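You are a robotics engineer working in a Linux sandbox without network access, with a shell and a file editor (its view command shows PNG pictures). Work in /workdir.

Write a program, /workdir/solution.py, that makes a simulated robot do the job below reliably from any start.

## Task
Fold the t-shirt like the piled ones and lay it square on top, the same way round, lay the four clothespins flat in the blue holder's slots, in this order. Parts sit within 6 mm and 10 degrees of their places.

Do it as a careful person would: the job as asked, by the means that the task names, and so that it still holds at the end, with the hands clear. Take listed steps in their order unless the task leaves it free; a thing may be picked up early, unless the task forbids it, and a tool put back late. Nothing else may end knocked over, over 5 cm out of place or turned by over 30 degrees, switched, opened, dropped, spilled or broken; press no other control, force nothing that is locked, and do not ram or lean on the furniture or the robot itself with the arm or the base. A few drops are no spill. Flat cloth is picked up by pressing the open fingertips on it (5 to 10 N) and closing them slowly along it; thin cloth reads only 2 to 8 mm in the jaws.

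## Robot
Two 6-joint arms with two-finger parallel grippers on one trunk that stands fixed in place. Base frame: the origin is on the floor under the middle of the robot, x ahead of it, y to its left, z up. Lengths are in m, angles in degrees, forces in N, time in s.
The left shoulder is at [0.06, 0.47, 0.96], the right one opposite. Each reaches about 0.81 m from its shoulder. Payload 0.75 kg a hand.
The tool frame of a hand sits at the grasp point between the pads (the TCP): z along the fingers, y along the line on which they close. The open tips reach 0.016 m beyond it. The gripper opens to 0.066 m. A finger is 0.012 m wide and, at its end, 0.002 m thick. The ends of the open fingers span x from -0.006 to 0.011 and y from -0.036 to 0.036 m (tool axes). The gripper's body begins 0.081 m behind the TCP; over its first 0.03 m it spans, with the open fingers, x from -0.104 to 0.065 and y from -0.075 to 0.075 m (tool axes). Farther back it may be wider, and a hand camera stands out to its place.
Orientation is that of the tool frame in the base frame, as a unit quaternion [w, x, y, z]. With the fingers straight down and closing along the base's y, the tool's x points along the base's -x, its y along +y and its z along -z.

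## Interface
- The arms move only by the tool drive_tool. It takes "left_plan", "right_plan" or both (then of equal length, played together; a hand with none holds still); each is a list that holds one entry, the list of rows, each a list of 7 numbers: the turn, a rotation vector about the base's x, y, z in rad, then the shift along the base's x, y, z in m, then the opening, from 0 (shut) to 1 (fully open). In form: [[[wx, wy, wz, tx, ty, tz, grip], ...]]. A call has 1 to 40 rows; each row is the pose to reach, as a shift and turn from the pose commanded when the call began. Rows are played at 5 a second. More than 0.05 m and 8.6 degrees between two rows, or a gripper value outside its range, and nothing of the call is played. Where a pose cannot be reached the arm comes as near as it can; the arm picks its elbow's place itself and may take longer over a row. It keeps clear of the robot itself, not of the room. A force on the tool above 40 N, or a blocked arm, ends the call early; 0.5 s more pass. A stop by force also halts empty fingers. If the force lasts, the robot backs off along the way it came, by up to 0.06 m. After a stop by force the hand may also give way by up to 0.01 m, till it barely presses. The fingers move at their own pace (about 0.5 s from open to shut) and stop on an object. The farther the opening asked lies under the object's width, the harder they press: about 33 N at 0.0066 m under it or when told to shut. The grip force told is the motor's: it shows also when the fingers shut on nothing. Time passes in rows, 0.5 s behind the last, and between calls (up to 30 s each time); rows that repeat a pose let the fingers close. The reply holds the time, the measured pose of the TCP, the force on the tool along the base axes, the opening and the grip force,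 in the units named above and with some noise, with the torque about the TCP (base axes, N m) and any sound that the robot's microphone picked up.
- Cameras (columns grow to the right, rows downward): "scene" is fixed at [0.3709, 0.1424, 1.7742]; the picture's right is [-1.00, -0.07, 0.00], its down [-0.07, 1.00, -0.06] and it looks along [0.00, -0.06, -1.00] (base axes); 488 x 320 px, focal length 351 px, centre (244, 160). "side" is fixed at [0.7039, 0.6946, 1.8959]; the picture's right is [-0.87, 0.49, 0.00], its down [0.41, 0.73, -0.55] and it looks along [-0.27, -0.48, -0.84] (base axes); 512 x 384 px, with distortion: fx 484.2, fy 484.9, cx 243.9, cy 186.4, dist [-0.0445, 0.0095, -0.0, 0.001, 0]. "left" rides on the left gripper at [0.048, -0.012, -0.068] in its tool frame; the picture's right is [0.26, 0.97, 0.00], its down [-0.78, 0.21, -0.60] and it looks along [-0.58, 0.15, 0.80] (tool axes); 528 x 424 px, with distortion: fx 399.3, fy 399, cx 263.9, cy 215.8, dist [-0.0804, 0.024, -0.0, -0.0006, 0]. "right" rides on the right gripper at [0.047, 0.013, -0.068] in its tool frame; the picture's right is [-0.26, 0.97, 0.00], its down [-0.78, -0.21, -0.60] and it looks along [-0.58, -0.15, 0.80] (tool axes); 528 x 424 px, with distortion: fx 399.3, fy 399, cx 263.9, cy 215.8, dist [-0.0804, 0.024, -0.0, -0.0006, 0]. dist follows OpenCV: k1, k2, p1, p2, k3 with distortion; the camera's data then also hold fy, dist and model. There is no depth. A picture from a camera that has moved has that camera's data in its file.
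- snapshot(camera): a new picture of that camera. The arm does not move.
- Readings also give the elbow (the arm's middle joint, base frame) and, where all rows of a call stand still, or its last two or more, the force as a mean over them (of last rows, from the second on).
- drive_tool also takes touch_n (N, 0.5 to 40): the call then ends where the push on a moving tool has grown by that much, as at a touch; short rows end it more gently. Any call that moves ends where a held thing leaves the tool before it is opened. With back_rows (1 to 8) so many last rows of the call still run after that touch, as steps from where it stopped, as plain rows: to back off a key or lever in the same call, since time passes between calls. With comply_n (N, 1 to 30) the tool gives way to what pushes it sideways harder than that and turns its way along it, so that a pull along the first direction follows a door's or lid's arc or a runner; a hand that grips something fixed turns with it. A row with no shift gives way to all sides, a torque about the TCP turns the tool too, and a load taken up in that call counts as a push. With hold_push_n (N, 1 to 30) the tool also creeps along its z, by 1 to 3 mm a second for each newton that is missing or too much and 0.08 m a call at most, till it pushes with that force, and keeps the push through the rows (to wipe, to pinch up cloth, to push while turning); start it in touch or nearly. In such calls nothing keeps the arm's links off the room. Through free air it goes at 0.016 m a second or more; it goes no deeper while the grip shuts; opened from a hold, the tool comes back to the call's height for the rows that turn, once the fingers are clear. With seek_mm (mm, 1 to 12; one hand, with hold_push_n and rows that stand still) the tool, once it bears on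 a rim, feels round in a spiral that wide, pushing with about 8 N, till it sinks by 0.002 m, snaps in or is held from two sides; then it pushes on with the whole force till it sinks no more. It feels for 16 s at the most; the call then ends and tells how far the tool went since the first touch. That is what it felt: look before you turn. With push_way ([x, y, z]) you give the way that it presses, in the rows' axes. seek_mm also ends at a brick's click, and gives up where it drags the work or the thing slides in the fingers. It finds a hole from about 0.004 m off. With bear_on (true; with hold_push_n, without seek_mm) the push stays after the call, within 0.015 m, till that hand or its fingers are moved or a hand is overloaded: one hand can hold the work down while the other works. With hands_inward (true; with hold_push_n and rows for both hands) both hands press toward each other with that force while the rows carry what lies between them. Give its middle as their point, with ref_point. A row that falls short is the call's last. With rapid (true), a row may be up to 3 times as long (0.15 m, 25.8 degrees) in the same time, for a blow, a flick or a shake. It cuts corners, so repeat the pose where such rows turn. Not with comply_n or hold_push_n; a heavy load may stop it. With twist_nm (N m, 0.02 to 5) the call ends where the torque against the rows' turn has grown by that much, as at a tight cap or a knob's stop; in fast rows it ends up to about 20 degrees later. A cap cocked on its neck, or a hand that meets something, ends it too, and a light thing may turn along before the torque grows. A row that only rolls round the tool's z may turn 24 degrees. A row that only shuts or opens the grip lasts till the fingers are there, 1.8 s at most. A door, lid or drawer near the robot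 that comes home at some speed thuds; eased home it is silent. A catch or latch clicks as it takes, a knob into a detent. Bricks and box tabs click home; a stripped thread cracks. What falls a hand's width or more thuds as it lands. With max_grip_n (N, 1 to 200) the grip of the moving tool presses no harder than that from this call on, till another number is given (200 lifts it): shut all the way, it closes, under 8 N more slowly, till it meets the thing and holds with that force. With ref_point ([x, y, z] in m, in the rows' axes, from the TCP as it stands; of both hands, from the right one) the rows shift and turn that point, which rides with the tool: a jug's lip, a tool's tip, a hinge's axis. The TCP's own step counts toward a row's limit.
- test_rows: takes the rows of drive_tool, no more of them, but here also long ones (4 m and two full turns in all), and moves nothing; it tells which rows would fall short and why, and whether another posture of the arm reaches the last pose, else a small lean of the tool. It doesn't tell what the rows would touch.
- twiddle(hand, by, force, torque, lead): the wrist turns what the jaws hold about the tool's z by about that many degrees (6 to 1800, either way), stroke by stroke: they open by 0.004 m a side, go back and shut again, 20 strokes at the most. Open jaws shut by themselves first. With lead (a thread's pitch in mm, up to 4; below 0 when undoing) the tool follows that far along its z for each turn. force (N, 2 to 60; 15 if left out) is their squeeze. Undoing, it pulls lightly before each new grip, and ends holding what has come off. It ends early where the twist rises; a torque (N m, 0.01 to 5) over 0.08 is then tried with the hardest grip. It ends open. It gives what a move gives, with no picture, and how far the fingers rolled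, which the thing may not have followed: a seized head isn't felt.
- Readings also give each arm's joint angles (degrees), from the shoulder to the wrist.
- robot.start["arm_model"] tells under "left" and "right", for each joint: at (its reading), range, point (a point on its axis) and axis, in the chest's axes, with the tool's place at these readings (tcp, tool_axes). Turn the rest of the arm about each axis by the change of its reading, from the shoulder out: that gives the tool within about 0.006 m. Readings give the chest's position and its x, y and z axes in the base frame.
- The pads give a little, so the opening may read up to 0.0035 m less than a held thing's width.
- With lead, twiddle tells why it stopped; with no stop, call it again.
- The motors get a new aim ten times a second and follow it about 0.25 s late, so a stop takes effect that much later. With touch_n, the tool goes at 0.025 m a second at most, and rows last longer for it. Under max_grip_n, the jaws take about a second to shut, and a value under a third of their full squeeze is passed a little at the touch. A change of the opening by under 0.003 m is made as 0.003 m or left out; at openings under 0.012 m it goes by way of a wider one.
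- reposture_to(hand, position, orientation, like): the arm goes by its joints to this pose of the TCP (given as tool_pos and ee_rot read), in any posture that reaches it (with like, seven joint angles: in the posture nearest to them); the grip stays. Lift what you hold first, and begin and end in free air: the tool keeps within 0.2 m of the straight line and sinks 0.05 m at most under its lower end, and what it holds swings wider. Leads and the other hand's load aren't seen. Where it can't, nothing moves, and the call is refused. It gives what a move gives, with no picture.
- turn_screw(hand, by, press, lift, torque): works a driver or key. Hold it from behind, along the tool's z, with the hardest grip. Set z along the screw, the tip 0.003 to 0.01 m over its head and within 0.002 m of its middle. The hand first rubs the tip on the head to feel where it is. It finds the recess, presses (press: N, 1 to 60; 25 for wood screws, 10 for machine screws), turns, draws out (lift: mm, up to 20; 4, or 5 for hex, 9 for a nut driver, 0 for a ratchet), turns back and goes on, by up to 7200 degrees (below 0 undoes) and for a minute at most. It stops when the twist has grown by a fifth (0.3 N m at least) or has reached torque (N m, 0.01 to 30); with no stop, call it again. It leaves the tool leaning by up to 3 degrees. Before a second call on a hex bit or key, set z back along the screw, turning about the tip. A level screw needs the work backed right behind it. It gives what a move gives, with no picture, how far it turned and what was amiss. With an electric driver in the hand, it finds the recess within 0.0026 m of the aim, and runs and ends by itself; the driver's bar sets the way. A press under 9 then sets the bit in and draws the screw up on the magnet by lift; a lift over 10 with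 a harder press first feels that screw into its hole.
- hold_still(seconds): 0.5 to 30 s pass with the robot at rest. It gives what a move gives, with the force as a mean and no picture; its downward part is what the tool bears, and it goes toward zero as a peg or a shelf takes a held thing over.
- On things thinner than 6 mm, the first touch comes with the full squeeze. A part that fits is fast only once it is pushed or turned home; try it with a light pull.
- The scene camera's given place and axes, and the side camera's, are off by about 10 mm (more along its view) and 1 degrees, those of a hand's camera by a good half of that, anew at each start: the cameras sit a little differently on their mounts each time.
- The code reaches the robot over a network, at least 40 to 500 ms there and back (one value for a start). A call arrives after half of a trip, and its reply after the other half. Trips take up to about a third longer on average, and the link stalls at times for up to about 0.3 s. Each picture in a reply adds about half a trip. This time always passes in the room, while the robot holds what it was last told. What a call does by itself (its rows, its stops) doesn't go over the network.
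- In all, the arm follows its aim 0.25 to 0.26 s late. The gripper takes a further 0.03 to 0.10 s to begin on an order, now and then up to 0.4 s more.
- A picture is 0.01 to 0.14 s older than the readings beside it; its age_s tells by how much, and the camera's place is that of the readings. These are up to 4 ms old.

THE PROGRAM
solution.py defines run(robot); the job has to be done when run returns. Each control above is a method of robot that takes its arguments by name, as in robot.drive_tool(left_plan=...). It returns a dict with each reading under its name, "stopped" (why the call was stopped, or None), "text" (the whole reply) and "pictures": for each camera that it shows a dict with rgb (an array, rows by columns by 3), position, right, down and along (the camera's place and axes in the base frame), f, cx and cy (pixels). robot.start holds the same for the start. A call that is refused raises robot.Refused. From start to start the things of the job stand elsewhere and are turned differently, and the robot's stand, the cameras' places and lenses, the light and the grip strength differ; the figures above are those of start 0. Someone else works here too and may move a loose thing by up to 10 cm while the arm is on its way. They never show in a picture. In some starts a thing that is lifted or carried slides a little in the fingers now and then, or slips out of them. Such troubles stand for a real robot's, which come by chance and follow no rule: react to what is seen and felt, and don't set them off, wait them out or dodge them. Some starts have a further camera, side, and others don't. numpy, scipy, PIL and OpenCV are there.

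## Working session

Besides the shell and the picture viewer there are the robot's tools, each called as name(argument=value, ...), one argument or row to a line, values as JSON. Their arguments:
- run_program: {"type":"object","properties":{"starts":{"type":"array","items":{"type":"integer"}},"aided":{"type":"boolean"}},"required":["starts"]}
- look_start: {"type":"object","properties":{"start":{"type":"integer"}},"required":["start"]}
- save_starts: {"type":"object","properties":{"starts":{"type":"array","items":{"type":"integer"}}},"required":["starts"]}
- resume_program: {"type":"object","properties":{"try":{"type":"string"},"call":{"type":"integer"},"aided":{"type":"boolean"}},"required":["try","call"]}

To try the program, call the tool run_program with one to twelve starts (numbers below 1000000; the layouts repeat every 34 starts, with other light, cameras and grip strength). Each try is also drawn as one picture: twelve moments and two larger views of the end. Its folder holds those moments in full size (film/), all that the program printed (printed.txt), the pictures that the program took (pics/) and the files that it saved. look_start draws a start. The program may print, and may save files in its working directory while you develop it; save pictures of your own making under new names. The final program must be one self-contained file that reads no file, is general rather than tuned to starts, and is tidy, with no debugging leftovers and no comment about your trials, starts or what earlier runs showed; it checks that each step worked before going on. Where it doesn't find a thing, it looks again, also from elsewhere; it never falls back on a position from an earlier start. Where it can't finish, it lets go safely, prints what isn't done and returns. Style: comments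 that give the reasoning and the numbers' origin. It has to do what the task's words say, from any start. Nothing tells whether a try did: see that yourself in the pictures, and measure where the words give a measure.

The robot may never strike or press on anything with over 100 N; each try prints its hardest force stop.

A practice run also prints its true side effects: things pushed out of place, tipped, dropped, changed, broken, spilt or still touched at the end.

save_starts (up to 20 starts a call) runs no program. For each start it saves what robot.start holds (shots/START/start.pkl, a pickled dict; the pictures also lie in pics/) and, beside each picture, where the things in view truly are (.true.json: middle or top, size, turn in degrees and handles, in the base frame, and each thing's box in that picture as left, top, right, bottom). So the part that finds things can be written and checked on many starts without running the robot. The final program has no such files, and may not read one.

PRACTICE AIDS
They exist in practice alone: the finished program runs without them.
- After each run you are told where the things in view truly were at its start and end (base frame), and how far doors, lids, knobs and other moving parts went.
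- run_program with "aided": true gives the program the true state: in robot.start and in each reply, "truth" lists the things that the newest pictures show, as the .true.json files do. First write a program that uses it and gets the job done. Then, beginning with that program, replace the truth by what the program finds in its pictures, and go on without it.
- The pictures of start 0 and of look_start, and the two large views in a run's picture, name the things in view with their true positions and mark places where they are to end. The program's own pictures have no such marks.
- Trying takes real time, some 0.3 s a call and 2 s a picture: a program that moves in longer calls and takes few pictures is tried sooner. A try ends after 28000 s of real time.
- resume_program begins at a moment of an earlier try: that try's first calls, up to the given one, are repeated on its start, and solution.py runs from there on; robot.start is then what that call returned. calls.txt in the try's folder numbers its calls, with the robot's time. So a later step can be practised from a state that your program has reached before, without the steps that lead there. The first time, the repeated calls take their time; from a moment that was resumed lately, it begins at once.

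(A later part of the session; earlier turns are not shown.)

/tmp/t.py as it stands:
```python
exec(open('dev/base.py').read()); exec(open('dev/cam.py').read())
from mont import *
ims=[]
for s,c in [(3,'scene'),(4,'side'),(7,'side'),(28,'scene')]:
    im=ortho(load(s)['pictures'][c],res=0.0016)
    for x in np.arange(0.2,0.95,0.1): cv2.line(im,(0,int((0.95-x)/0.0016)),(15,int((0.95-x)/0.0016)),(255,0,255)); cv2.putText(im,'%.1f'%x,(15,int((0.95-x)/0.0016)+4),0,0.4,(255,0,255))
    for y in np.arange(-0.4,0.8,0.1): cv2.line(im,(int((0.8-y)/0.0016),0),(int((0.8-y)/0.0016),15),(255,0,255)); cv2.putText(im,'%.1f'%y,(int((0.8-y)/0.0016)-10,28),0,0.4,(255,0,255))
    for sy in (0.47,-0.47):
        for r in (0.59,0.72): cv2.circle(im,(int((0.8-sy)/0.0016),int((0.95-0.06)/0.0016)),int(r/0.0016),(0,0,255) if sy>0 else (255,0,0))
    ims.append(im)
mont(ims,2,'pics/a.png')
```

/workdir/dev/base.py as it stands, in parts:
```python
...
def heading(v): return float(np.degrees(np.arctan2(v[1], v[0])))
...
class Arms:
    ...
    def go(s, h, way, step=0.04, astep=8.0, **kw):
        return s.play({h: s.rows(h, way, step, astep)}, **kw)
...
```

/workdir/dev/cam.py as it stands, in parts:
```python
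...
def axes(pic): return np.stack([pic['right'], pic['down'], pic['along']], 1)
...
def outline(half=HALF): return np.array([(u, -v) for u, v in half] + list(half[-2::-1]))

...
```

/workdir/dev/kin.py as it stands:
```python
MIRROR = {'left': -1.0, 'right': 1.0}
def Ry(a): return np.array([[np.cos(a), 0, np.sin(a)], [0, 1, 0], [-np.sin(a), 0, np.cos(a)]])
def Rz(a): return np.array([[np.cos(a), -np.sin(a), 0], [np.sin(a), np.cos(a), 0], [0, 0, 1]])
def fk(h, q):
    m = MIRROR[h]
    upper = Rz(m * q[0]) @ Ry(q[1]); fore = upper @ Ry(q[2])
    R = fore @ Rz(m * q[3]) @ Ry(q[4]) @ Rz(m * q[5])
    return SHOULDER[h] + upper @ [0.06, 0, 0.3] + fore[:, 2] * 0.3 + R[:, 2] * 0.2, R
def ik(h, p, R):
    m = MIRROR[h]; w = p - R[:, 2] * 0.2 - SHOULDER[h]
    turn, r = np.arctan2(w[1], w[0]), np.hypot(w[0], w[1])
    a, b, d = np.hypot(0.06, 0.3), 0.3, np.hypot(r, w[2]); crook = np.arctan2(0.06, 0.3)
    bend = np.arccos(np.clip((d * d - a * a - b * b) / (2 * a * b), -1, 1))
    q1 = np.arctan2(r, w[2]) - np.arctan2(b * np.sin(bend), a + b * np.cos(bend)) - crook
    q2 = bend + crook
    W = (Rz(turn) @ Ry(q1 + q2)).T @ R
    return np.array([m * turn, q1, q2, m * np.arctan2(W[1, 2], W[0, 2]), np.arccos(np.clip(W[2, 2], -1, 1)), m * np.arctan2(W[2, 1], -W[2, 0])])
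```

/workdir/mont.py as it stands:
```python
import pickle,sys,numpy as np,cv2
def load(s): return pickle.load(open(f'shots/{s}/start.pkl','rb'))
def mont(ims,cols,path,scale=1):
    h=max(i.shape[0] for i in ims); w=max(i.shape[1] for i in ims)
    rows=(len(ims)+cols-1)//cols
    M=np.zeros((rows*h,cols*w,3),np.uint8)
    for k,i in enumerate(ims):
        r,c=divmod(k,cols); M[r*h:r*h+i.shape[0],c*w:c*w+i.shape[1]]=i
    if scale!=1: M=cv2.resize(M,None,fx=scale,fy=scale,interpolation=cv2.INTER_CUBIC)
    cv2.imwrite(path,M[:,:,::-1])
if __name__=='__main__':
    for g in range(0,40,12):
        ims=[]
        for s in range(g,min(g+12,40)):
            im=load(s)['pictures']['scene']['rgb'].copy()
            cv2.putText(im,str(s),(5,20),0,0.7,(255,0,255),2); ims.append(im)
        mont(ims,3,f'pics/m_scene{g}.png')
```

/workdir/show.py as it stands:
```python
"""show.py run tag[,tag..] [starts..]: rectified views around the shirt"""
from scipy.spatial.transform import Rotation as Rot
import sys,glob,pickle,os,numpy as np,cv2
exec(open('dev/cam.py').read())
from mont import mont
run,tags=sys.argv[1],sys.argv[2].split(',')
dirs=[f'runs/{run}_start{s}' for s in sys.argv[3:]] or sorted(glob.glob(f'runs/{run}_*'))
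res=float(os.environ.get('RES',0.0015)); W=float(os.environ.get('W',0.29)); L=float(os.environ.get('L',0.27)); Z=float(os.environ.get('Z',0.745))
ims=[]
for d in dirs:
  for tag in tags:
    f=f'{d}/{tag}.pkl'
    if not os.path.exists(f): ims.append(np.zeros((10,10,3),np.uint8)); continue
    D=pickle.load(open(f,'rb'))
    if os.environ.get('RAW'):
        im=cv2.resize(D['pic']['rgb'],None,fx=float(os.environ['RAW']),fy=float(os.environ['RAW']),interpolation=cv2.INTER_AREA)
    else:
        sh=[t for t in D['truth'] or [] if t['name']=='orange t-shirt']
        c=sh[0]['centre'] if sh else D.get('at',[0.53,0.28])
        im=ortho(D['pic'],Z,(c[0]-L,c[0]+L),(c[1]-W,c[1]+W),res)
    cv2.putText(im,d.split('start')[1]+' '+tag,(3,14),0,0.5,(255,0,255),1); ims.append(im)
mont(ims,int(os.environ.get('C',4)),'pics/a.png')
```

View /workdir/pics/a.png

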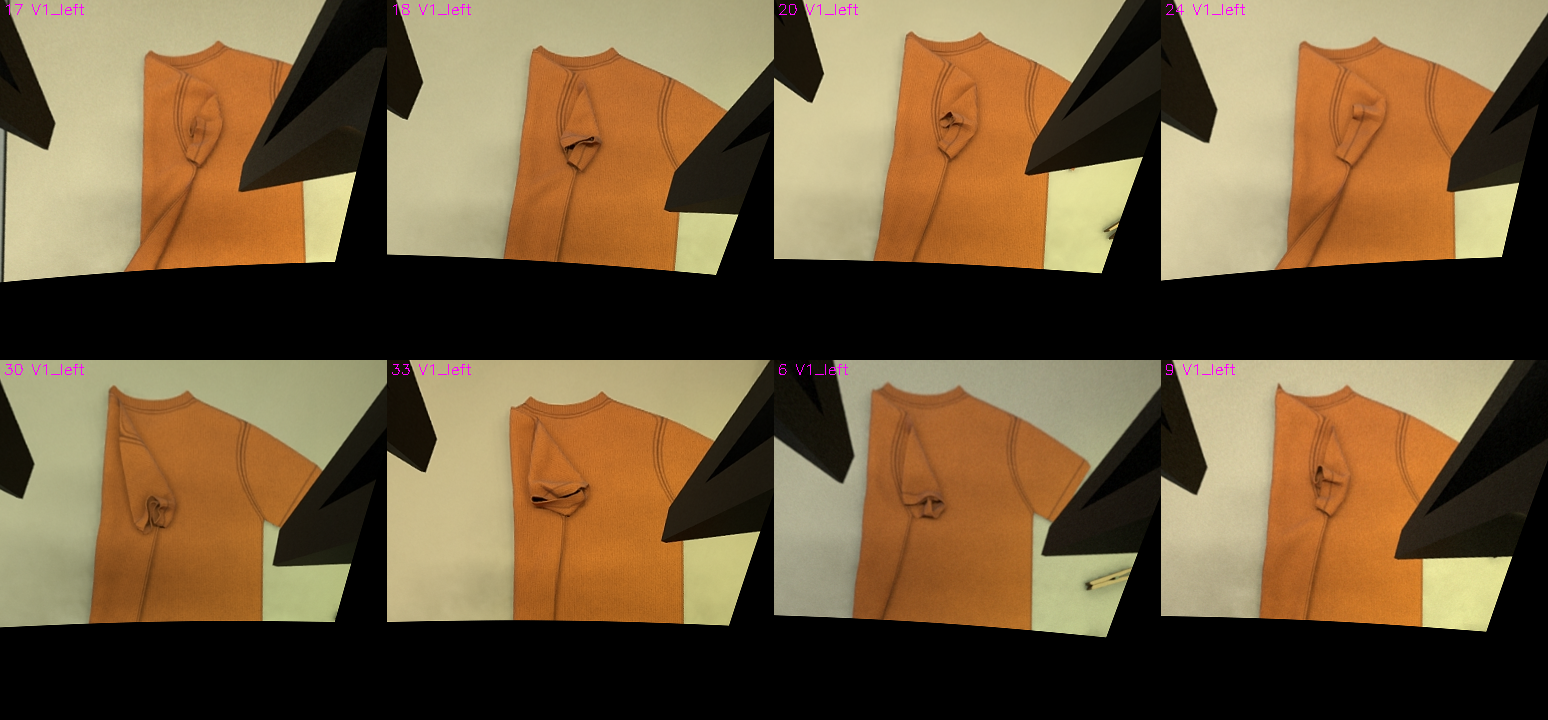

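```bash
cd /workdir && RAW=0.5 C=6 python3 show.py 007 $(python3 -c "print(','.join([f'C{k:02d}_left' for k in range(11)]+[f'C{k:02d}_right' for k in range(11,18)]))") 17; cat t.py | head -40; python3 - <<'E'
import pickle
D=pickle.load(open('/workdir/runs/007_start17/C03_left.pkl','rb'))
print({k:v for k,v in D['pic'].items() if k!='rgb'}); print(D['read'])
E
```

```text
exec(open('dev/base.py').read()); exec(open('dev/kin.py').read())
import glob
np.set_printoptions(suppress=True,linewidth=170)
for d in sorted(glob.glob('runs/008_*')):
    O=pickle.load(open(d+'/fric.pkl','rb'))
    for h in ('left','right'):
        E=[];T=[];K=[];Qs=[];fe=[]
        for kind,cmd,r in O:
            q=ik(h,np.array(r[h+'_tool_pos']),quat_R(r[h+'_ee_rot'])); qc=ik(h,*cmd[h])
            qr=np.radians(np.array(r[h+'_joint angles'])[[0,1,3,4,5,6]]); fe.append(np.degrees(q-qr))
            J=np.array([np.r_[(fk(h,q+1e-5*e)[0]-fk(h,q)[0]),Rot.from_matrix(fk(h,q+1e-5*e)[1]@fk(h,q)[1].T).as_rotvec()]/1e-5 for e in np.eye(6)]).T
            T.append(J.T@np.r_[r[h+'_contact_force'],r[h+'_torque']]); E.append(np.degrees(qc-q)); K.append(kind); Qs.append(np.degrees(q))
        E=np.array(E);T=np.array(T)
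        print(d,h,'ik-read',np.mean(fe,0).round(2),np.std(fe,0).round(2))
        print('  lo',np.percentile(E,5,0).round(2),'hi',np.percentile(E,95,0).round(2),'corr',np.array([np.corrcoef(E[:,j],T[:,j])[0,1] for j in range(6)]).round(2),'k',np.array([np.polyfit(T[:,j],E[:,j],1)[0] for j in range(6)]).round(2))
        if h=='left' and '11' in d:
            for i in range(1,24): print('    ',K[i].ljust(5),E[i].round(2),(Qs[i]-Qs[i-1]).round(2),T[i].round(2))
{'position': array([0.3125, 0.1736, 1.0327]), 'right': array([0.9715, 0.2171, 0.0949]), 'down': array([ 0.1825, -0.941 ,  0.285 ]), 'along': array([ 0.1512, -0.2596, -0.9538]), 'f': 399.3, 'cx': 263.9, 'cy': 215.8, 'fy': 399.0, 'dist': array([-0.0804,  0.024 , -0.    , -0.0006,  0.    ]), 'model': 'radial', 'age_s': 0.04}
{'stopped': None, 'clock': 14.3, 'left_tool_pos': [0.3244, 0.1539, 0.9521], 'left_ee_rot': [-0.124, 0.703, 0.688, 0.13], 'left_contact_force': [-3.0, 5.2, -1.7], 'left_mean force': [-3.07, 4.74, -0.99], 'left_torque': [-0.05, -0.01, -0.04], 'left_finger_gap': 0.066, 'left_grasp_force': 0.0, 'left_joint angles': [55.9, 23.8, 0.0, 79.9, -12.1, 93.2, -34.3], 'left_elbow': [0.158, 0.325, 1.21], 'right_tool_pos': [0.3361, -0.3005, 1.0004], 'right_ee_rot': [-0.008, -0.001, 1.0, -0.005], 'right_contact_force': [-0.4, -0.1, -0.8], 'right_mean force': [-0.08, 0.02, -0.04], 'right_torque': [0.0, -0.01, -0.01], 'right_finger_gap': 0.066, 'right_grasp_force': 0.2, 'right_joint angles': [31.5, -4.7, 0.0, 107.0, 0.0, 78.9, 31.4], 'right_elbow': [0.0899, -0.4519, 1.2639], "left joints allow a turn about the tool's z of": [140.0, -200.0], 'chest position': [-0.0, -0.0003, 0.9599], 'chest axes': [[1.0, 0.0, 0.0], [0.0, 1.0, 0.0], [0.0, 0.0, 1.0]]}
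```

View /workdir/pics/a.png

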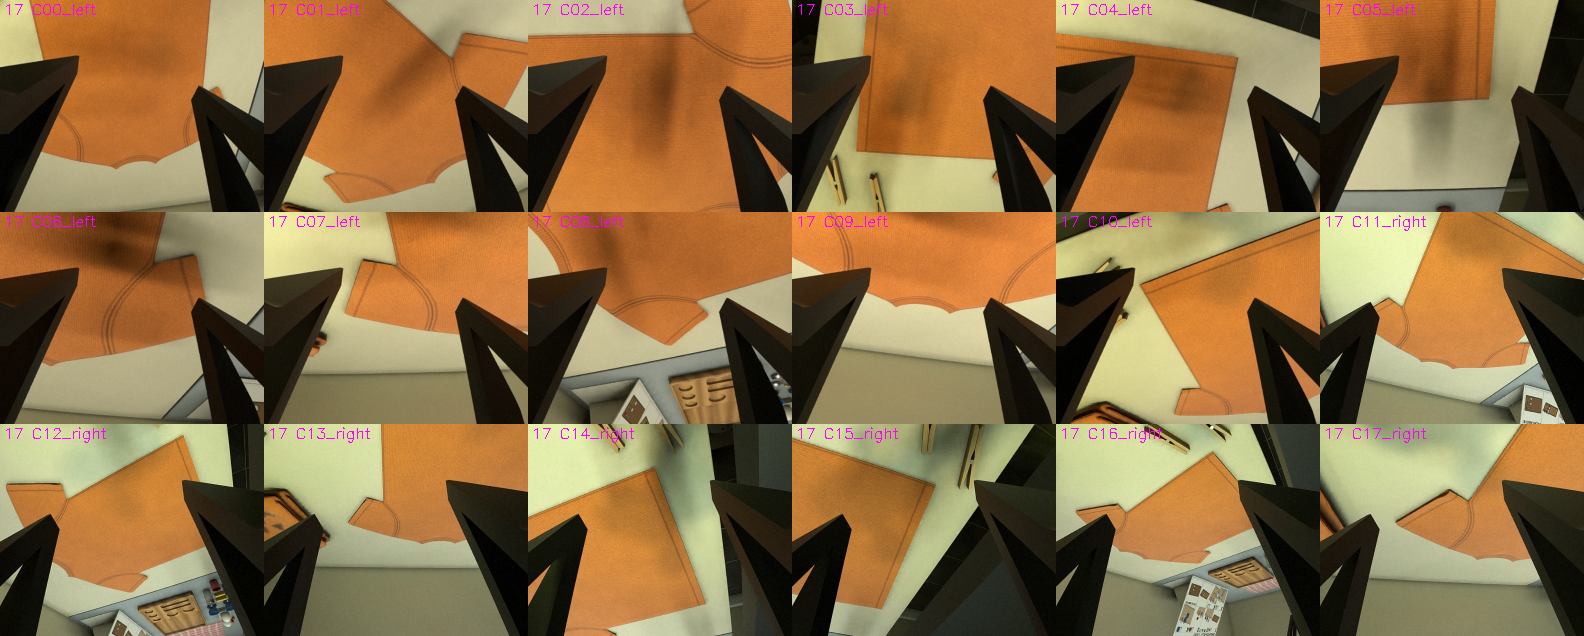

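```bash
cd /workdir && cat > dev/f1_geom.py <<'E'
import cv2
import numpy as np
from scipy.optimize import least_squares
from scipy.spatial.transform import Rotation

# ---------------------------------------------------------------- geometry
# Metres throughout. Headings and leans are in degrees, joint angles in radians.

TABLE = 0.74                                  # height of the table top
UP = np.array([0.0, 0.0, 1.0])
DOWN = np.diag([-1.0, 1.0, -1.0])             # tool axes, fingers down and closing along y
TIP = np.array([0.003, 0.0, 0.016])           # middle of the fingers' ends, tool frame
FULL_GAP = 0.066


def unit(heading):
    """Level unit vector with this heading."""
    return np.array([np.cos(np.radians(heading)), np.sin(np.radians(heading)), 0.0])


def heading_of(v):
    return float(np.degrees(np.arctan2(v[1], v[0])))


def wrap(angle, period=360.0):
    return (angle + period / 2) % period - period / 2


def turn(rotvec):
    return Rotation.from_rotvec(rotvec).as_matrix()


def rotvec(R):
    return Rotation.from_matrix(R).as_rotvec()


def about_y(a):
    return np.array([[np.cos(a), 0, np.sin(a)], [0, 1, 0], [-np.sin(a), 0, np.cos(a)]])


def about_z(a):
    return np.array([[np.cos(a), -np.sin(a), 0], [np.sin(a), np.cos(a), 0], [0, 0, 1]])


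def tipped(lean, toward):
    """The turn that swings downward fingers by `lean` toward a heading."""
    return turn(unit(toward - 90) * np.radians(lean))


def tool_axes(yaw, lean=0.0, toward=None):
    """Fingers down, the camera facing `yaw`, the jaws closing across it; then leaned."""
    return tipped(lean, yaw if toward is None else toward) @ about_z(np.radians(yaw)) @ DOWN


def blend(R0, R1, share):
    return turn(rotvec(R1 @ R0.T) * share) @ R0


class Frame:
    """A place on the table: u runs along its heading, v to the left of that."""

    def __init__(self, x, y, yaw):
        self.origin, self.yaw = np.array([x, y, TABLE]), yaw
        self.u, self.v = unit(yaw), unit(yaw + 90)

    def __call__(self, u, v, height=0.0):
        return self.origin + u * self.u + v * self.v + height * UP

    def local(self, points):
        return (np.asarray(points) - self.origin) @ np.stack([self.u, self.v], 1)

    def shifted(self, u, v, yaw=0.0):
        return Frame(*self(u, v)[:2], self.yaw + yaw)


def signed_distance(points, polygon):
    """Distance of 2-D points from an anticlockwise polygon, negative inside."""
    side = np.roll(polygon, -1, 0) - polygon
    to = points[:, None] - polygon
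    off = to - np.clip((to * side).sum(-1) / (side * side).sum(-1), 0, 1)[..., None] * side
    size = np.linalg.norm(off, axis=-1)
    each, k = np.arange(len(points)), size.argmin(1)
    return size[each, k] * np.sign(side[k, 1] * off[each, k, 0] - side[k, 0] * off[each, k, 1])


# Both arms, from robot.start["arm_model"]: the shoulder turns and pitches, the elbow
# pitches, the wrist rolls, pitches and rolls. The rolls of the left arm are mirrored.
SHOULDER = {"left": np.array([0.06, 0.47, 0.96]), "right": np.array([0.06, -0.47, 0.96])}
MIRROR = {"left": -1.0, "right": 1.0}
UPPER_ARM, FOREARM, HAND = np.array([0.06, 0.0, 0.3]), 0.3, 0.2
SHOULDER_STOP = np.radians(70)


def forward(side, q):
    """Fingertip and tool axes at six joint angles."""
    m = MIRROR[side]
    upper = about_z(m * q[0]) @ about_y(q[1])
    fore = upper @ about_y(q[2])
    R = fore @ about_z(m * q[3]) @ about_y(q[4]) @ about_z(m * q[5])
    return SHOULDER[side] + upper @ UPPER_ARM + fore[:, 2] * FOREARM + R @ (TIP + HAND * UP), R


def inverse(side, tip, R):
    """Joint angles with the elbow up and the forearm rolled by less than a quarter turn."""
    m = MIRROR[side]
    wrist = tip - R @ (TIP + HAND * UP) - SHOULDER[side]
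    swing, out = np.arctan2(wrist[1], wrist[0]), np.hypot(wrist[0], wrist[1])
    a, b, crook = np.linalg.norm(UPPER_ARM), FOREARM, np.arctan2(UPPER_ARM[0], UPPER_ARM[2])
    bend = np.arccos(np.clip((wrist @ wrist - a * a - b * b) / (2 * a * b), -1, 1))
    pitch = np.arctan2(out, wrist[2]) - np.arctan2(b * np.sin(bend), a + b * np.cos(bend)) - crook
    W = (about_z(swing) @ about_y(pitch + bend + crook)).T @ R
    s = 1.0 if W[0, 2] >= 0 else -1.0
    return np.array([m * swing, pitch, bend + crook, m * np.arctan2(s * W[1, 2], s * W[0, 2]),
                     s * np.arccos(np.clip(W[2, 2], -1, 1)), m * np.arctan2(s * W[2, 1], -s * W[2, 0])])


def spare_reach(side, tip, R):
    """How much farther out the wrist could go. Low down, the shoulder's stop sets the limit."""
    wrist = tip - R @ (TIP + HAND * UP) - SHOULDER[side]
    out, height = np.hypot(wrist[0], wrist[1]), wrist[2]
    elbow = about_y(SHOULDER_STOP) @ UPPER_ARM
    if height < 0.09:
        return elbow[0] + np.sqrt(max(FOREARM ** 2 - (height - elbow[2]) ** 2, 0)) - out - 0.004
    return np.linalg.norm(UPPER_ARM) + FOREARM - 0.008 - np.hypot(out, height)


def within_reach(side, tip, R, margin=0.015, most=90):
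    """R, leaned away from the shoulder as little as it takes to reach the tip."""
    away = heading_of(tip - SHOULDER[side])
    for lean in range(most + 1):
        leaned = tipped(lean, away) @ R
        if spare_reach(side, tip, leaned) >= margin:
            break
    return leaned

E
cat > dev/f2_cam.py <<'E'
# ---------------------------------------------------------------- pictures

class Picture:
    """An image with its lens and the camera's place and axes (right, down, along)."""

    def __init__(self, data):
        self.rgb = data["rgb"]
        self.K = np.array([[data["f"], 0, data["cx"]], [0, data.get("fy", data["f"]), data["cy"]], [0, 0, 1]])
        self.dist = np.array(data.get("dist", np.zeros(5)), float)
        self.place = np.array(data["position"], float)
        self.axes = Rotation.from_matrix(np.stack([data["right"], data["down"], data["along"]], 1)).as_matrix()

    def rays(self, pixels):
        """Rays through pixels, in the camera's own axes."""
        flat = cv2.undistortPoints(np.asarray(pixels, float).reshape(-1, 1, 2), self.K, self.dist).reshape(-1, 2)
        return np.c_[flat, np.ones(len(flat))]

    def pixels(self, points):
        seen = (np.asarray(points) - self.place) @ self.axes
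        depth = np.maximum(seen[..., 2], 1e-3)
        x, y = seen[..., 0] / depth, seen[..., 1] / depth
        k1, k2, p1, p2, k3 = self.dist
        r2 = np.minimum(x * x + y * y, 1.5)            # the polynomial folds back far outside the frame
        gain = 1 + k1 * r2 + k2 * r2 ** 2 + k3 * r2 ** 3
        x, y = (x * gain + 2 * p1 * x * y + p2 * (r2 + 2 * x * x),
                y * gain + 2 * p2 * x * y + p1 * (r2 + 2 * y * y))
        return np.clip(np.stack([x, y], -1) * self.K.diagonal()[:2] + self.K[:2, 2], -1e4, 1e4)

    def on_plane(self, pixels, z):
        return meet_plane(self.place, self.rays(pixels) @ self.axes.T, z)


def meet_plane(place, rays, z):
    return place + rays * ((z - place[2]) / np.minimum(rays[:, 2], -1e-3))[:, None]


def colours(rgb):
    """Masks of orange cloth and of bare table.

    (R - G) / (R + G) keeps its value in shadow and under a colour cast: the cloth gives over
    0.15, table and wooden pins under 0.1.
    """
    r, g, b = cv2.split(cv2.GaussianBlur(rgb.astype(np.float32), (0, 0), 0.8))
    redness = (r - g) / (r + g + 30)
    return (redness > 0.125) & (r > 60), (redness < 0.07) & (g > 85) & (b < g + 15)


def cloth_rim(picture):
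    """Pixels along the line where cloth meets bare table."""
    cloth, table = colours(picture.rgb)
    cloth = cv2.morphologyEx(cloth.astype(np.uint8), cv2.MORPH_OPEN, np.ones((3, 3), np.uint8))
    by_table = cv2.dilate(table.astype(np.uint8), np.ones((7, 7), np.uint8))
    by_table[:2], by_table[-2:], by_table[:, :2], by_table[:, -2:] = 0, 0, 0, 0
    found = [np.zeros((0, 2))]
    for contour in cv2.findContours(cloth, cv2.RETR_EXTERNAL, cv2.CHAIN_APPROX_NONE)[0]:
        if cv2.contourArea(contour) > 150:
            p = contour[:, 0]
            along = np.roll(p, -3, 0) - np.roll(p, 3, 0)
            along = along / np.maximum(np.linalg.norm(along, axis=1), 1e-6)[:, None]
            # A contour runs through the last cloth pixels, about half a pixel inside the edge.
            found.append((p + 0.4 * np.c_[-along[:, 1], along[:, 0]])[by_table[p[:, 1], p[:, 0]] > 0])
    return np.concatenate(found)


def thinned(points, most):
    return points[np.linspace(0, len(points) - 1, min(most, len(points))).astype(int)]


# The last 30 mm of a finger as the hand camera sees it (tool frame, y counted from the pad).
FINGER = np.array([[0.0134, 0.0144, -0.014], [0.008, -0.0002, 0.016],
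                   [-0.0021, -0.0003, 0.016], [-0.0125, 0.0023, -0.014]])


def fit_mount(picture, place, axes, gap):
    """The hand camera's true place and axes in the tool frame, from the dark fingers' outline.

    Also gives how many outline pixels lie within 1.5 px of the fitted fingers.
    """
    value = cv2.GaussianBlur(picture.rgb.max(2).astype(np.float32), (0, 0), 0.8)
    box = np.ones((9, 9), np.uint8)
    high, low = cv2.dilate(value, box), cv2.erode(value, box)
    dark = (value < 75) | ((high - low > 70) & (value < (high + low) / 2) & (low < 60))
    dark = cv2.morphologyEx(dark.astype(np.uint8), cv2.MORPH_OPEN, np.ones((3, 3), np.uint8))
    contours = cv2.findContours(dark, cv2.RETR_EXTERNAL, cv2.CHAIN_APPROX_NONE)[0]
    rim = np.concatenate([c[:, 0] for c in contours if cv2.contourArea(c) > 3000] + [np.zeros((0, 2), int)])
    rim = rim[(high[rim[:, 1], rim[:, 0]] > 110) & (rim.min(1) > 3) & (rim[:, 0] < value.shape[1] - 4)]
    if len(rim) < 100:
        return place, axes, 0
    seen, focal = picture.rays(rim)[:, :2], picture.K[0, 0]

    def view(x, points):
        p = (points - place - x[:3]) @ turn(x[3:]) @ axes
        return p[:, :2] / p[:, 2:]

    def misses(x, seen):
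        both = np.array([signed_distance(seen, view(x, (FINGER + [0, gap / 2, 0]) * [1, s, 1])[::-s])
                         for s in (-1, 1)])
        return both[abs(both).argmin(0), np.arange(len(seen))] * focal

    x = np.zeros(6)
    for gate, scale in ((60, 10), (25, 5), (10, 2), (4, 1)):
        tips = view(x, np.array([[0, -gap / 2, TIP[2]], [0, gap / 2, TIP[2]]]))
        near = np.linalg.norm(seen[:, None] - tips, axis=-1).min(1) * focal < 85
        used = seen[near & (abs(misses(x, seen)) < gate)]
        # Two fingertips fix the camera's place far better than its turn, which is held back.
        x = least_squares(lambda x: np.r_[misses(x, used), x[:3] / 0.005, x[3:] / 0.003], x,
                          loss="soft_l1", f_scale=scale, x_scale=0.005).x
    return place + x[:3], turn(x[3:]) @ axes, int((abs(misses(x, used)) < 1.5).sum())

E
cat > t.py <<'E'
for f in ('f1_geom','f2_cam'): exec(open(f'dev/{f}.py').read())
import pickle,glob,time
np.set_printoptions(suppress=True,linewidth=170,precision=2)
HALF = [(0, 0.166), (0.265, 0.166), (0.250, 0.204), (0.342, 0.261), (0.3995, 0.163), (0.438, 0.067), (0.449, 0.054), (0.436, 0.026), (0.434, 0.0)]
OUT=np.array([(u, -v) for u, v in HALF] + list(HALF[-2::-1]))
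def readpose(r,h):
    q=r[h+'_ee_rot']; R=Rotation.from_quat([*q[1:],q[0]]).as_matrix(); return np.array(r[h+'_tool_pos']),R
def load(d):
    V=[]
    for f in sorted(glob.glob(d+'/C*.pkl')):
        D=pickle.load(open(f,'rb')); h=f.split('_')[-1][:-4]; P=Picture(D['pic']); p,R=readpose(D['read'],h)
        pl,ax=R.T@(P.place-p),R.T@P.axes
        V.append(dict(h=h,P=P,q=inverse(h,p+R@TIP,R),nom=(pl,ax),fit=fit_mount(P,pl,ax,D['read'][h+'_finger_gap']),rays=P.rays(thinned(cloth_rim(P),80)),truth=D['truth']))
    return V
def campose(v,mount,x):
    tip,R=forward(v['h'],v['q']+x[:6]); 
    return tip+R@(mount[0]-TIP)+x[9:12],R@turn(x[6:9])@mount[1]
def res(v,mount,x,S):
    p,A=campose(v,mount,x); P=meet_plane(p,v['rays']@A.T,0.743)
    return signed_distance(S.local(P),OUT), np.linalg.norm(P-p,axis=1)
PRI=np.r_[np.radians([1,0.7,0.7,3,2,3]),np.radians([0.3,0.3,0.05]),[0.001]*3]
def fit(V,M,S0,pri=PRI):
    x=np.zeros(27)
    def f(x):
        S=Frame(S0.origin[0]+x[24],S0.origin[1]+x[25],S0.yaw+np.degrees(x[26])); o=[]
        for v in V:
            k=0 if v['h']=='left' else 12
            e,d=res(v,M[v['h']],x[k:k+12],S); o.append(e/d/0.003*0.3)
        return np.r_[np.concatenate(o),x[:12]/pri,x[12:24]/pri]
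    for sc in (8,2,0.5):
        x=least_squares(f,x,loss=lambda z:loss(z,24),f_scale=sc,x_scale=0.01,max_nfev=15).x
    return x,Frame(S0.origin[0]+x[24],S0.origin[1]+x[25],S0.yaw+np.degrees(x[26]))
def loss(z,n):
    r=np.stack([np.log1p(z),1/(1+z),-1/(1+z)**2]); r[:,-n:]=np.stack([z[-n:],np.ones(n),np.zeros(n)]); return r
if __name__=='__main__':
  for d in sorted(glob.glob('runs/007_*')):
    V=load(d); M={}
    for h in ('left','right'):
        F=[v for v in V if v['h']==h]; best=sorted(F,key=lambda v:-v['fit'][2])[:3]
        M[h]=(np.mean([v['fit'][0] for v in best],0),Rotation.from_matrix([v['fit'][1] for v in best]).mean().as_matrix())
        print(d,h,[v['fit'][2] for v in F],(M[h][0]-F[0]['nom'][0])*1000,np.degrees(rotvec(M[h][1]@F[0]['nom'][1].T)), np.std([v['fit'][0] for v in F if v['fit'][2]>280],0)*1000)
    sh=[t for t in V[0]['truth'] if t['name']=='orange t-shirt'][0]; oc=np.array(sh['own_corners']); o=(oc[0]+oc[1])/2
    S0=Frame(o[0],o[1],heading_of(np.array(sh['neck'])-o))
    for name,sub in (('all',range(18)),('few',[0,1,5,7,8,11,12,15,17])):
        t=time.time(); x,S=fit([V[i] for i in sub],M,S0)
        print(' ',name,round(time.time()-t,1),'L',np.degrees(x[:9]),x[9:12]*1000,'S',x[24:26]*1000,np.degrees(x[26:]));print('         R',np.degrees(x[12:21]),x[21:24]*1000)
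        print('     ',np.array([np.median(abs(res(v,M[v['h']],x[:12] if v['h']=='left' else x[12:24],S)[0]))*1000 for v in V]).round(1))
E
python3 t.py
```

```text
runs/007_start17 left [363, 363, 363, 363, 363, 321, 363, 365, 360, 364, 336] [  3.91  -4.03 -10.33] [-0.15  0.29 -0.24] [0.14 0.21 0.17]
runs/007_start17 right [362, 362, 327, 198, 265, 357, 349] [-0.89  8.16 -1.27] [-0.1   0.34  0.6 ] [0.09 0.09 0.1 ]
  all 2.7 L [ 0.5  -0.15  0.13 -2.78  2.64  1.17 -0.22 -0.11  0.  ] [-0.03  0.62 -0.  ] S [-8.23  1.69] [0.66]
         R [-0.01 -0.55  0.17  1.13  1.76 -1.3  -0.03 -0.04  0.  ] [ 0.03 -0.62  0.1 ]
      [0.7 0.6 0.2 0.3 0.7 0.2 0.5 1.1 0.9 1.4 1.3 0.6 0.5 0.5 0.4 0.6 0.7 0.8]
  few 1.4 L [ 0.34 -0.08  0.41 -2.75  2.38  1.06 -0.33 -0.19 -0.  ] [-0.01  0.38  0.53] S [-9.36  3.05] [0.58]
         R [ 0.2  -0.54  0.32  1.13  1.55 -1.01  0.03 -0.03 -0.  ] [ 0.01 -0.38  0.11]
      [0.6 0.5 0.6 0.8 1.6 0.2 0.8 0.5 0.8 1.1 2.9 0.7 0.6 1.3 0.3 0.4 1.3 0.8]
runs/007_start20 left [361, 361, 361, 197, 361, 208, 358, 361, 358, 361, 275] [ 5.35 -4.78  1.53] [-0.03 -0.05 -0.6 ] [0.02 0.1  0.06]
runs/007_start20 right [362, 307, 358, 178, 171, 160, 362] [-1.1   0.54 -0.81] [-0.63  0.26  0.11] [0.1  0.38 0.11]
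  all 2.6 L [-0.02 -0.08 -0.09  0.22 -0.04  0.    0.03 -0.03 -0.  ] [0.16 0.2  1.12] S [2.09 1.58] [0.18]
         R [-0.13  0.1   0.13  0.6   0.25  0.23  0.04  0.27  0.21] [-1.9  -1.47  0.52]
      [ 1.   1.8  1.1  1.8  0.6  0.9  0.8  2.3  1.1  1.5  1.4 12.  13.7 12.4  6.4  4.4 13.5  9. ]
  few 1.6 L [-0.17 -0.1  -0.13  0.65 -0.04 -0.63 -0.16  0.   -0.  ] [-0.06  0.31  0.4 ] S [0.2  1.28] [-0.23]
         R [-1.11 -0.44  0.11  3.04  1.15  3.25 -0.08 -0.13 -0.  ] [ 0.06 -0.31  0.07]
      [0.4 0.8 0.6 1.8 1.2 0.2 1.6 0.4 0.8 1.4 2.5 0.8 1.7 0.9 0.5 0.5 3.5 0.5]
runs/007_start30 left [359, 358, 358, 326, 360, 330, 358, 359, 358, 360, 361] [-8.95  1.78 11.75] [-0.03  0.08 -0.51] [0.04 0.07 0.03]
runs/007_start30 right [353, 362, 329, 312, 343, 357, 360] [-2.15  4.15  3.21] [-0.06  0.38  0.11] [0.13 0.13 0.07]
  all 2.8 L [-1.16 -0.38  0.11  4.44 -0.83  0.87 -0.02 -0.5   0.  ] [0.1  0.68 0.06] S [ 2.   -3.09] [-0.16]
         R [ 0.52 -0.09  0.22 -2.42 -0.12  2.    0.03 -0.17 -0.  ] [-0.1  -0.68  0.07]
      [2.  1.  0.7 0.3 0.8 0.4 1.1 0.6 0.7 0.4 1.  0.6 1.  1.  1.1 0.3 0.9 0.7]
  few 1.4 L [-1.32 -0.17  0.16  4.39 -1.23  0.57 -0.15 -0.51 -0.  ] [0.11 0.1  0.46] S [ 2.44 -2.96] [-0.19]
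         R [ 0.41 -0.09  0.22 -2.36 -0.16  1.88 -0.   -0.16 -0.  ] [-0.11 -0.1  -0.04]
      [1.  1.2 3.2 1.3 2.  0.1 1.4 0.4 0.5 0.7 2.2 0.7 0.7 1.  1.3 0.3 1.4 0.8]
runs/007_start6 left [349, 360, 360, 310, 360, 356, 360, 360, 360, 360, 202] [ 2.68  1.35 -2.52] [ 0.43  0.36 -0.5 ] [0.1  0.12 0.03]
runs/007_start6 right [360, 360, 358, 169, 162, 314, 360] [-0.2  -4.74 -1.06] [0.29 0.74 0.09] [0.04 0.13 0.03]
  all 2.8 L [-1.51 -0.39  0.    3.95 -0.84 -3.8   0.02 -0.15  0.  ] [0.11 0.03 0.52] S [ 4.03 -0.46] [0.25]
         R [ 0.36 -0.5   0.14 -1.07 -1.24  3.52  0.03 -0.02  0.  ] [-0.11 -0.03 -0.01]
      [1.6 1.1 1.1 0.2 0.8 0.3 1.4 0.9 0.8 0.5 0.8 0.6 0.9 0.5 0.4 0.4 0.8 1. ]
  few 1.5 L [-1.4  -0.48  0.42  3.97 -1.32 -3.96 -0.16 -0.17 -0.  ] [0.12 0.19 0.41] S [ 2.24 -0.5 ] [0.07]
         R [ 0.51 -0.62  0.39 -1.08 -1.24  3.85  0.03 -0.09  0.  ] [-0.12 -0.19  0.03]
      [0.9 1.  1.4 1.6 1.7 0.2 1.6 0.4 0.6 0.7 1.8 0.6 0.8 0.5 1.  0.4 1.5 0.8]
```

```bash
cd /workdir && python3 - <<'E'
import pickle,cv2,numpy as np
from mont import mont
ims=[]
for s,t in ((33,'L0'),(33,'L2'),(33,'V1'),(18,'L0'),(18,'L2'),(18,'V1')):
    ims.append(pickle.load(open(f'runs/006_start{s}/{t}_left.pkl','rb'))['pic']['rgb'])
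mont(ims,3,'pics/a.png')
E
cat runs/006_start33/log.txt
```

```text
(0.5, 0.012, 0.45, 0, 30, 35, 0.55, 0.015)
>> V0 [(0, -167, 2), (0, 167, 2), (347, 252, 3), (346, -250, 3), (435, 0, 2)] 1.0 0.748
spare 0.1342019846125494
touch #6 t=7.8 w=5550 l tip=[0.5095 0.4412 0.7464] z=[ 0.01 -0.51 -0.86] F=[0.0, -0.3, 1.5] gap=0.029 gf=0.0 stopped in row 4 (left hand): the force on the tool changed by as much
pinch #8 t=11.6 w=5592 l tip=[0.5137 0.4414 0.7462] z=[ 0.02 -0.51 -0.86] F=[-1.1, 0.7, 7.1] gap=0.002 gf=33.4 
top #9 t=13.4 w=5614 l tip=[0.5043 0.3209 0.8152] z=[-0.02  0.05 -1.  ] F=[-4.7, 2.0, 0.3] gap=0.0017 gf=32.3 
>> top [(1, -164, 2), (5, 165, 15), (297, 148, 71), (348, -249, 3), (432, 5, 2)] 0.94 0.833
down #12 t=16.3 w=5650 l tip=[0.5129 0.1969 0.7581] z=[ 0.11  0.5  -0.86] F=[0.2, 0.0, 2.2] gap=0.0017 gf=32.8 
>> down [(1, -163, 2), (7, 56, 7), (296, 18, 43), (348, -249, 3), (433, 4, 2)] 0.78 0.785
open #15 t=18.7 w=5671 l tip=[0.5139 0.1761 0.7858] z=[ 0.11  0.51 -0.85] F=[-5.8, 5.4, 1.0] gap=0.0297 gf=0.0 
>> V1 [(1, -163, 2), (7, 56, 7), (287, 20, 39), (348, -249, 3), (433, 4, 2)] 0.78 0.783
```

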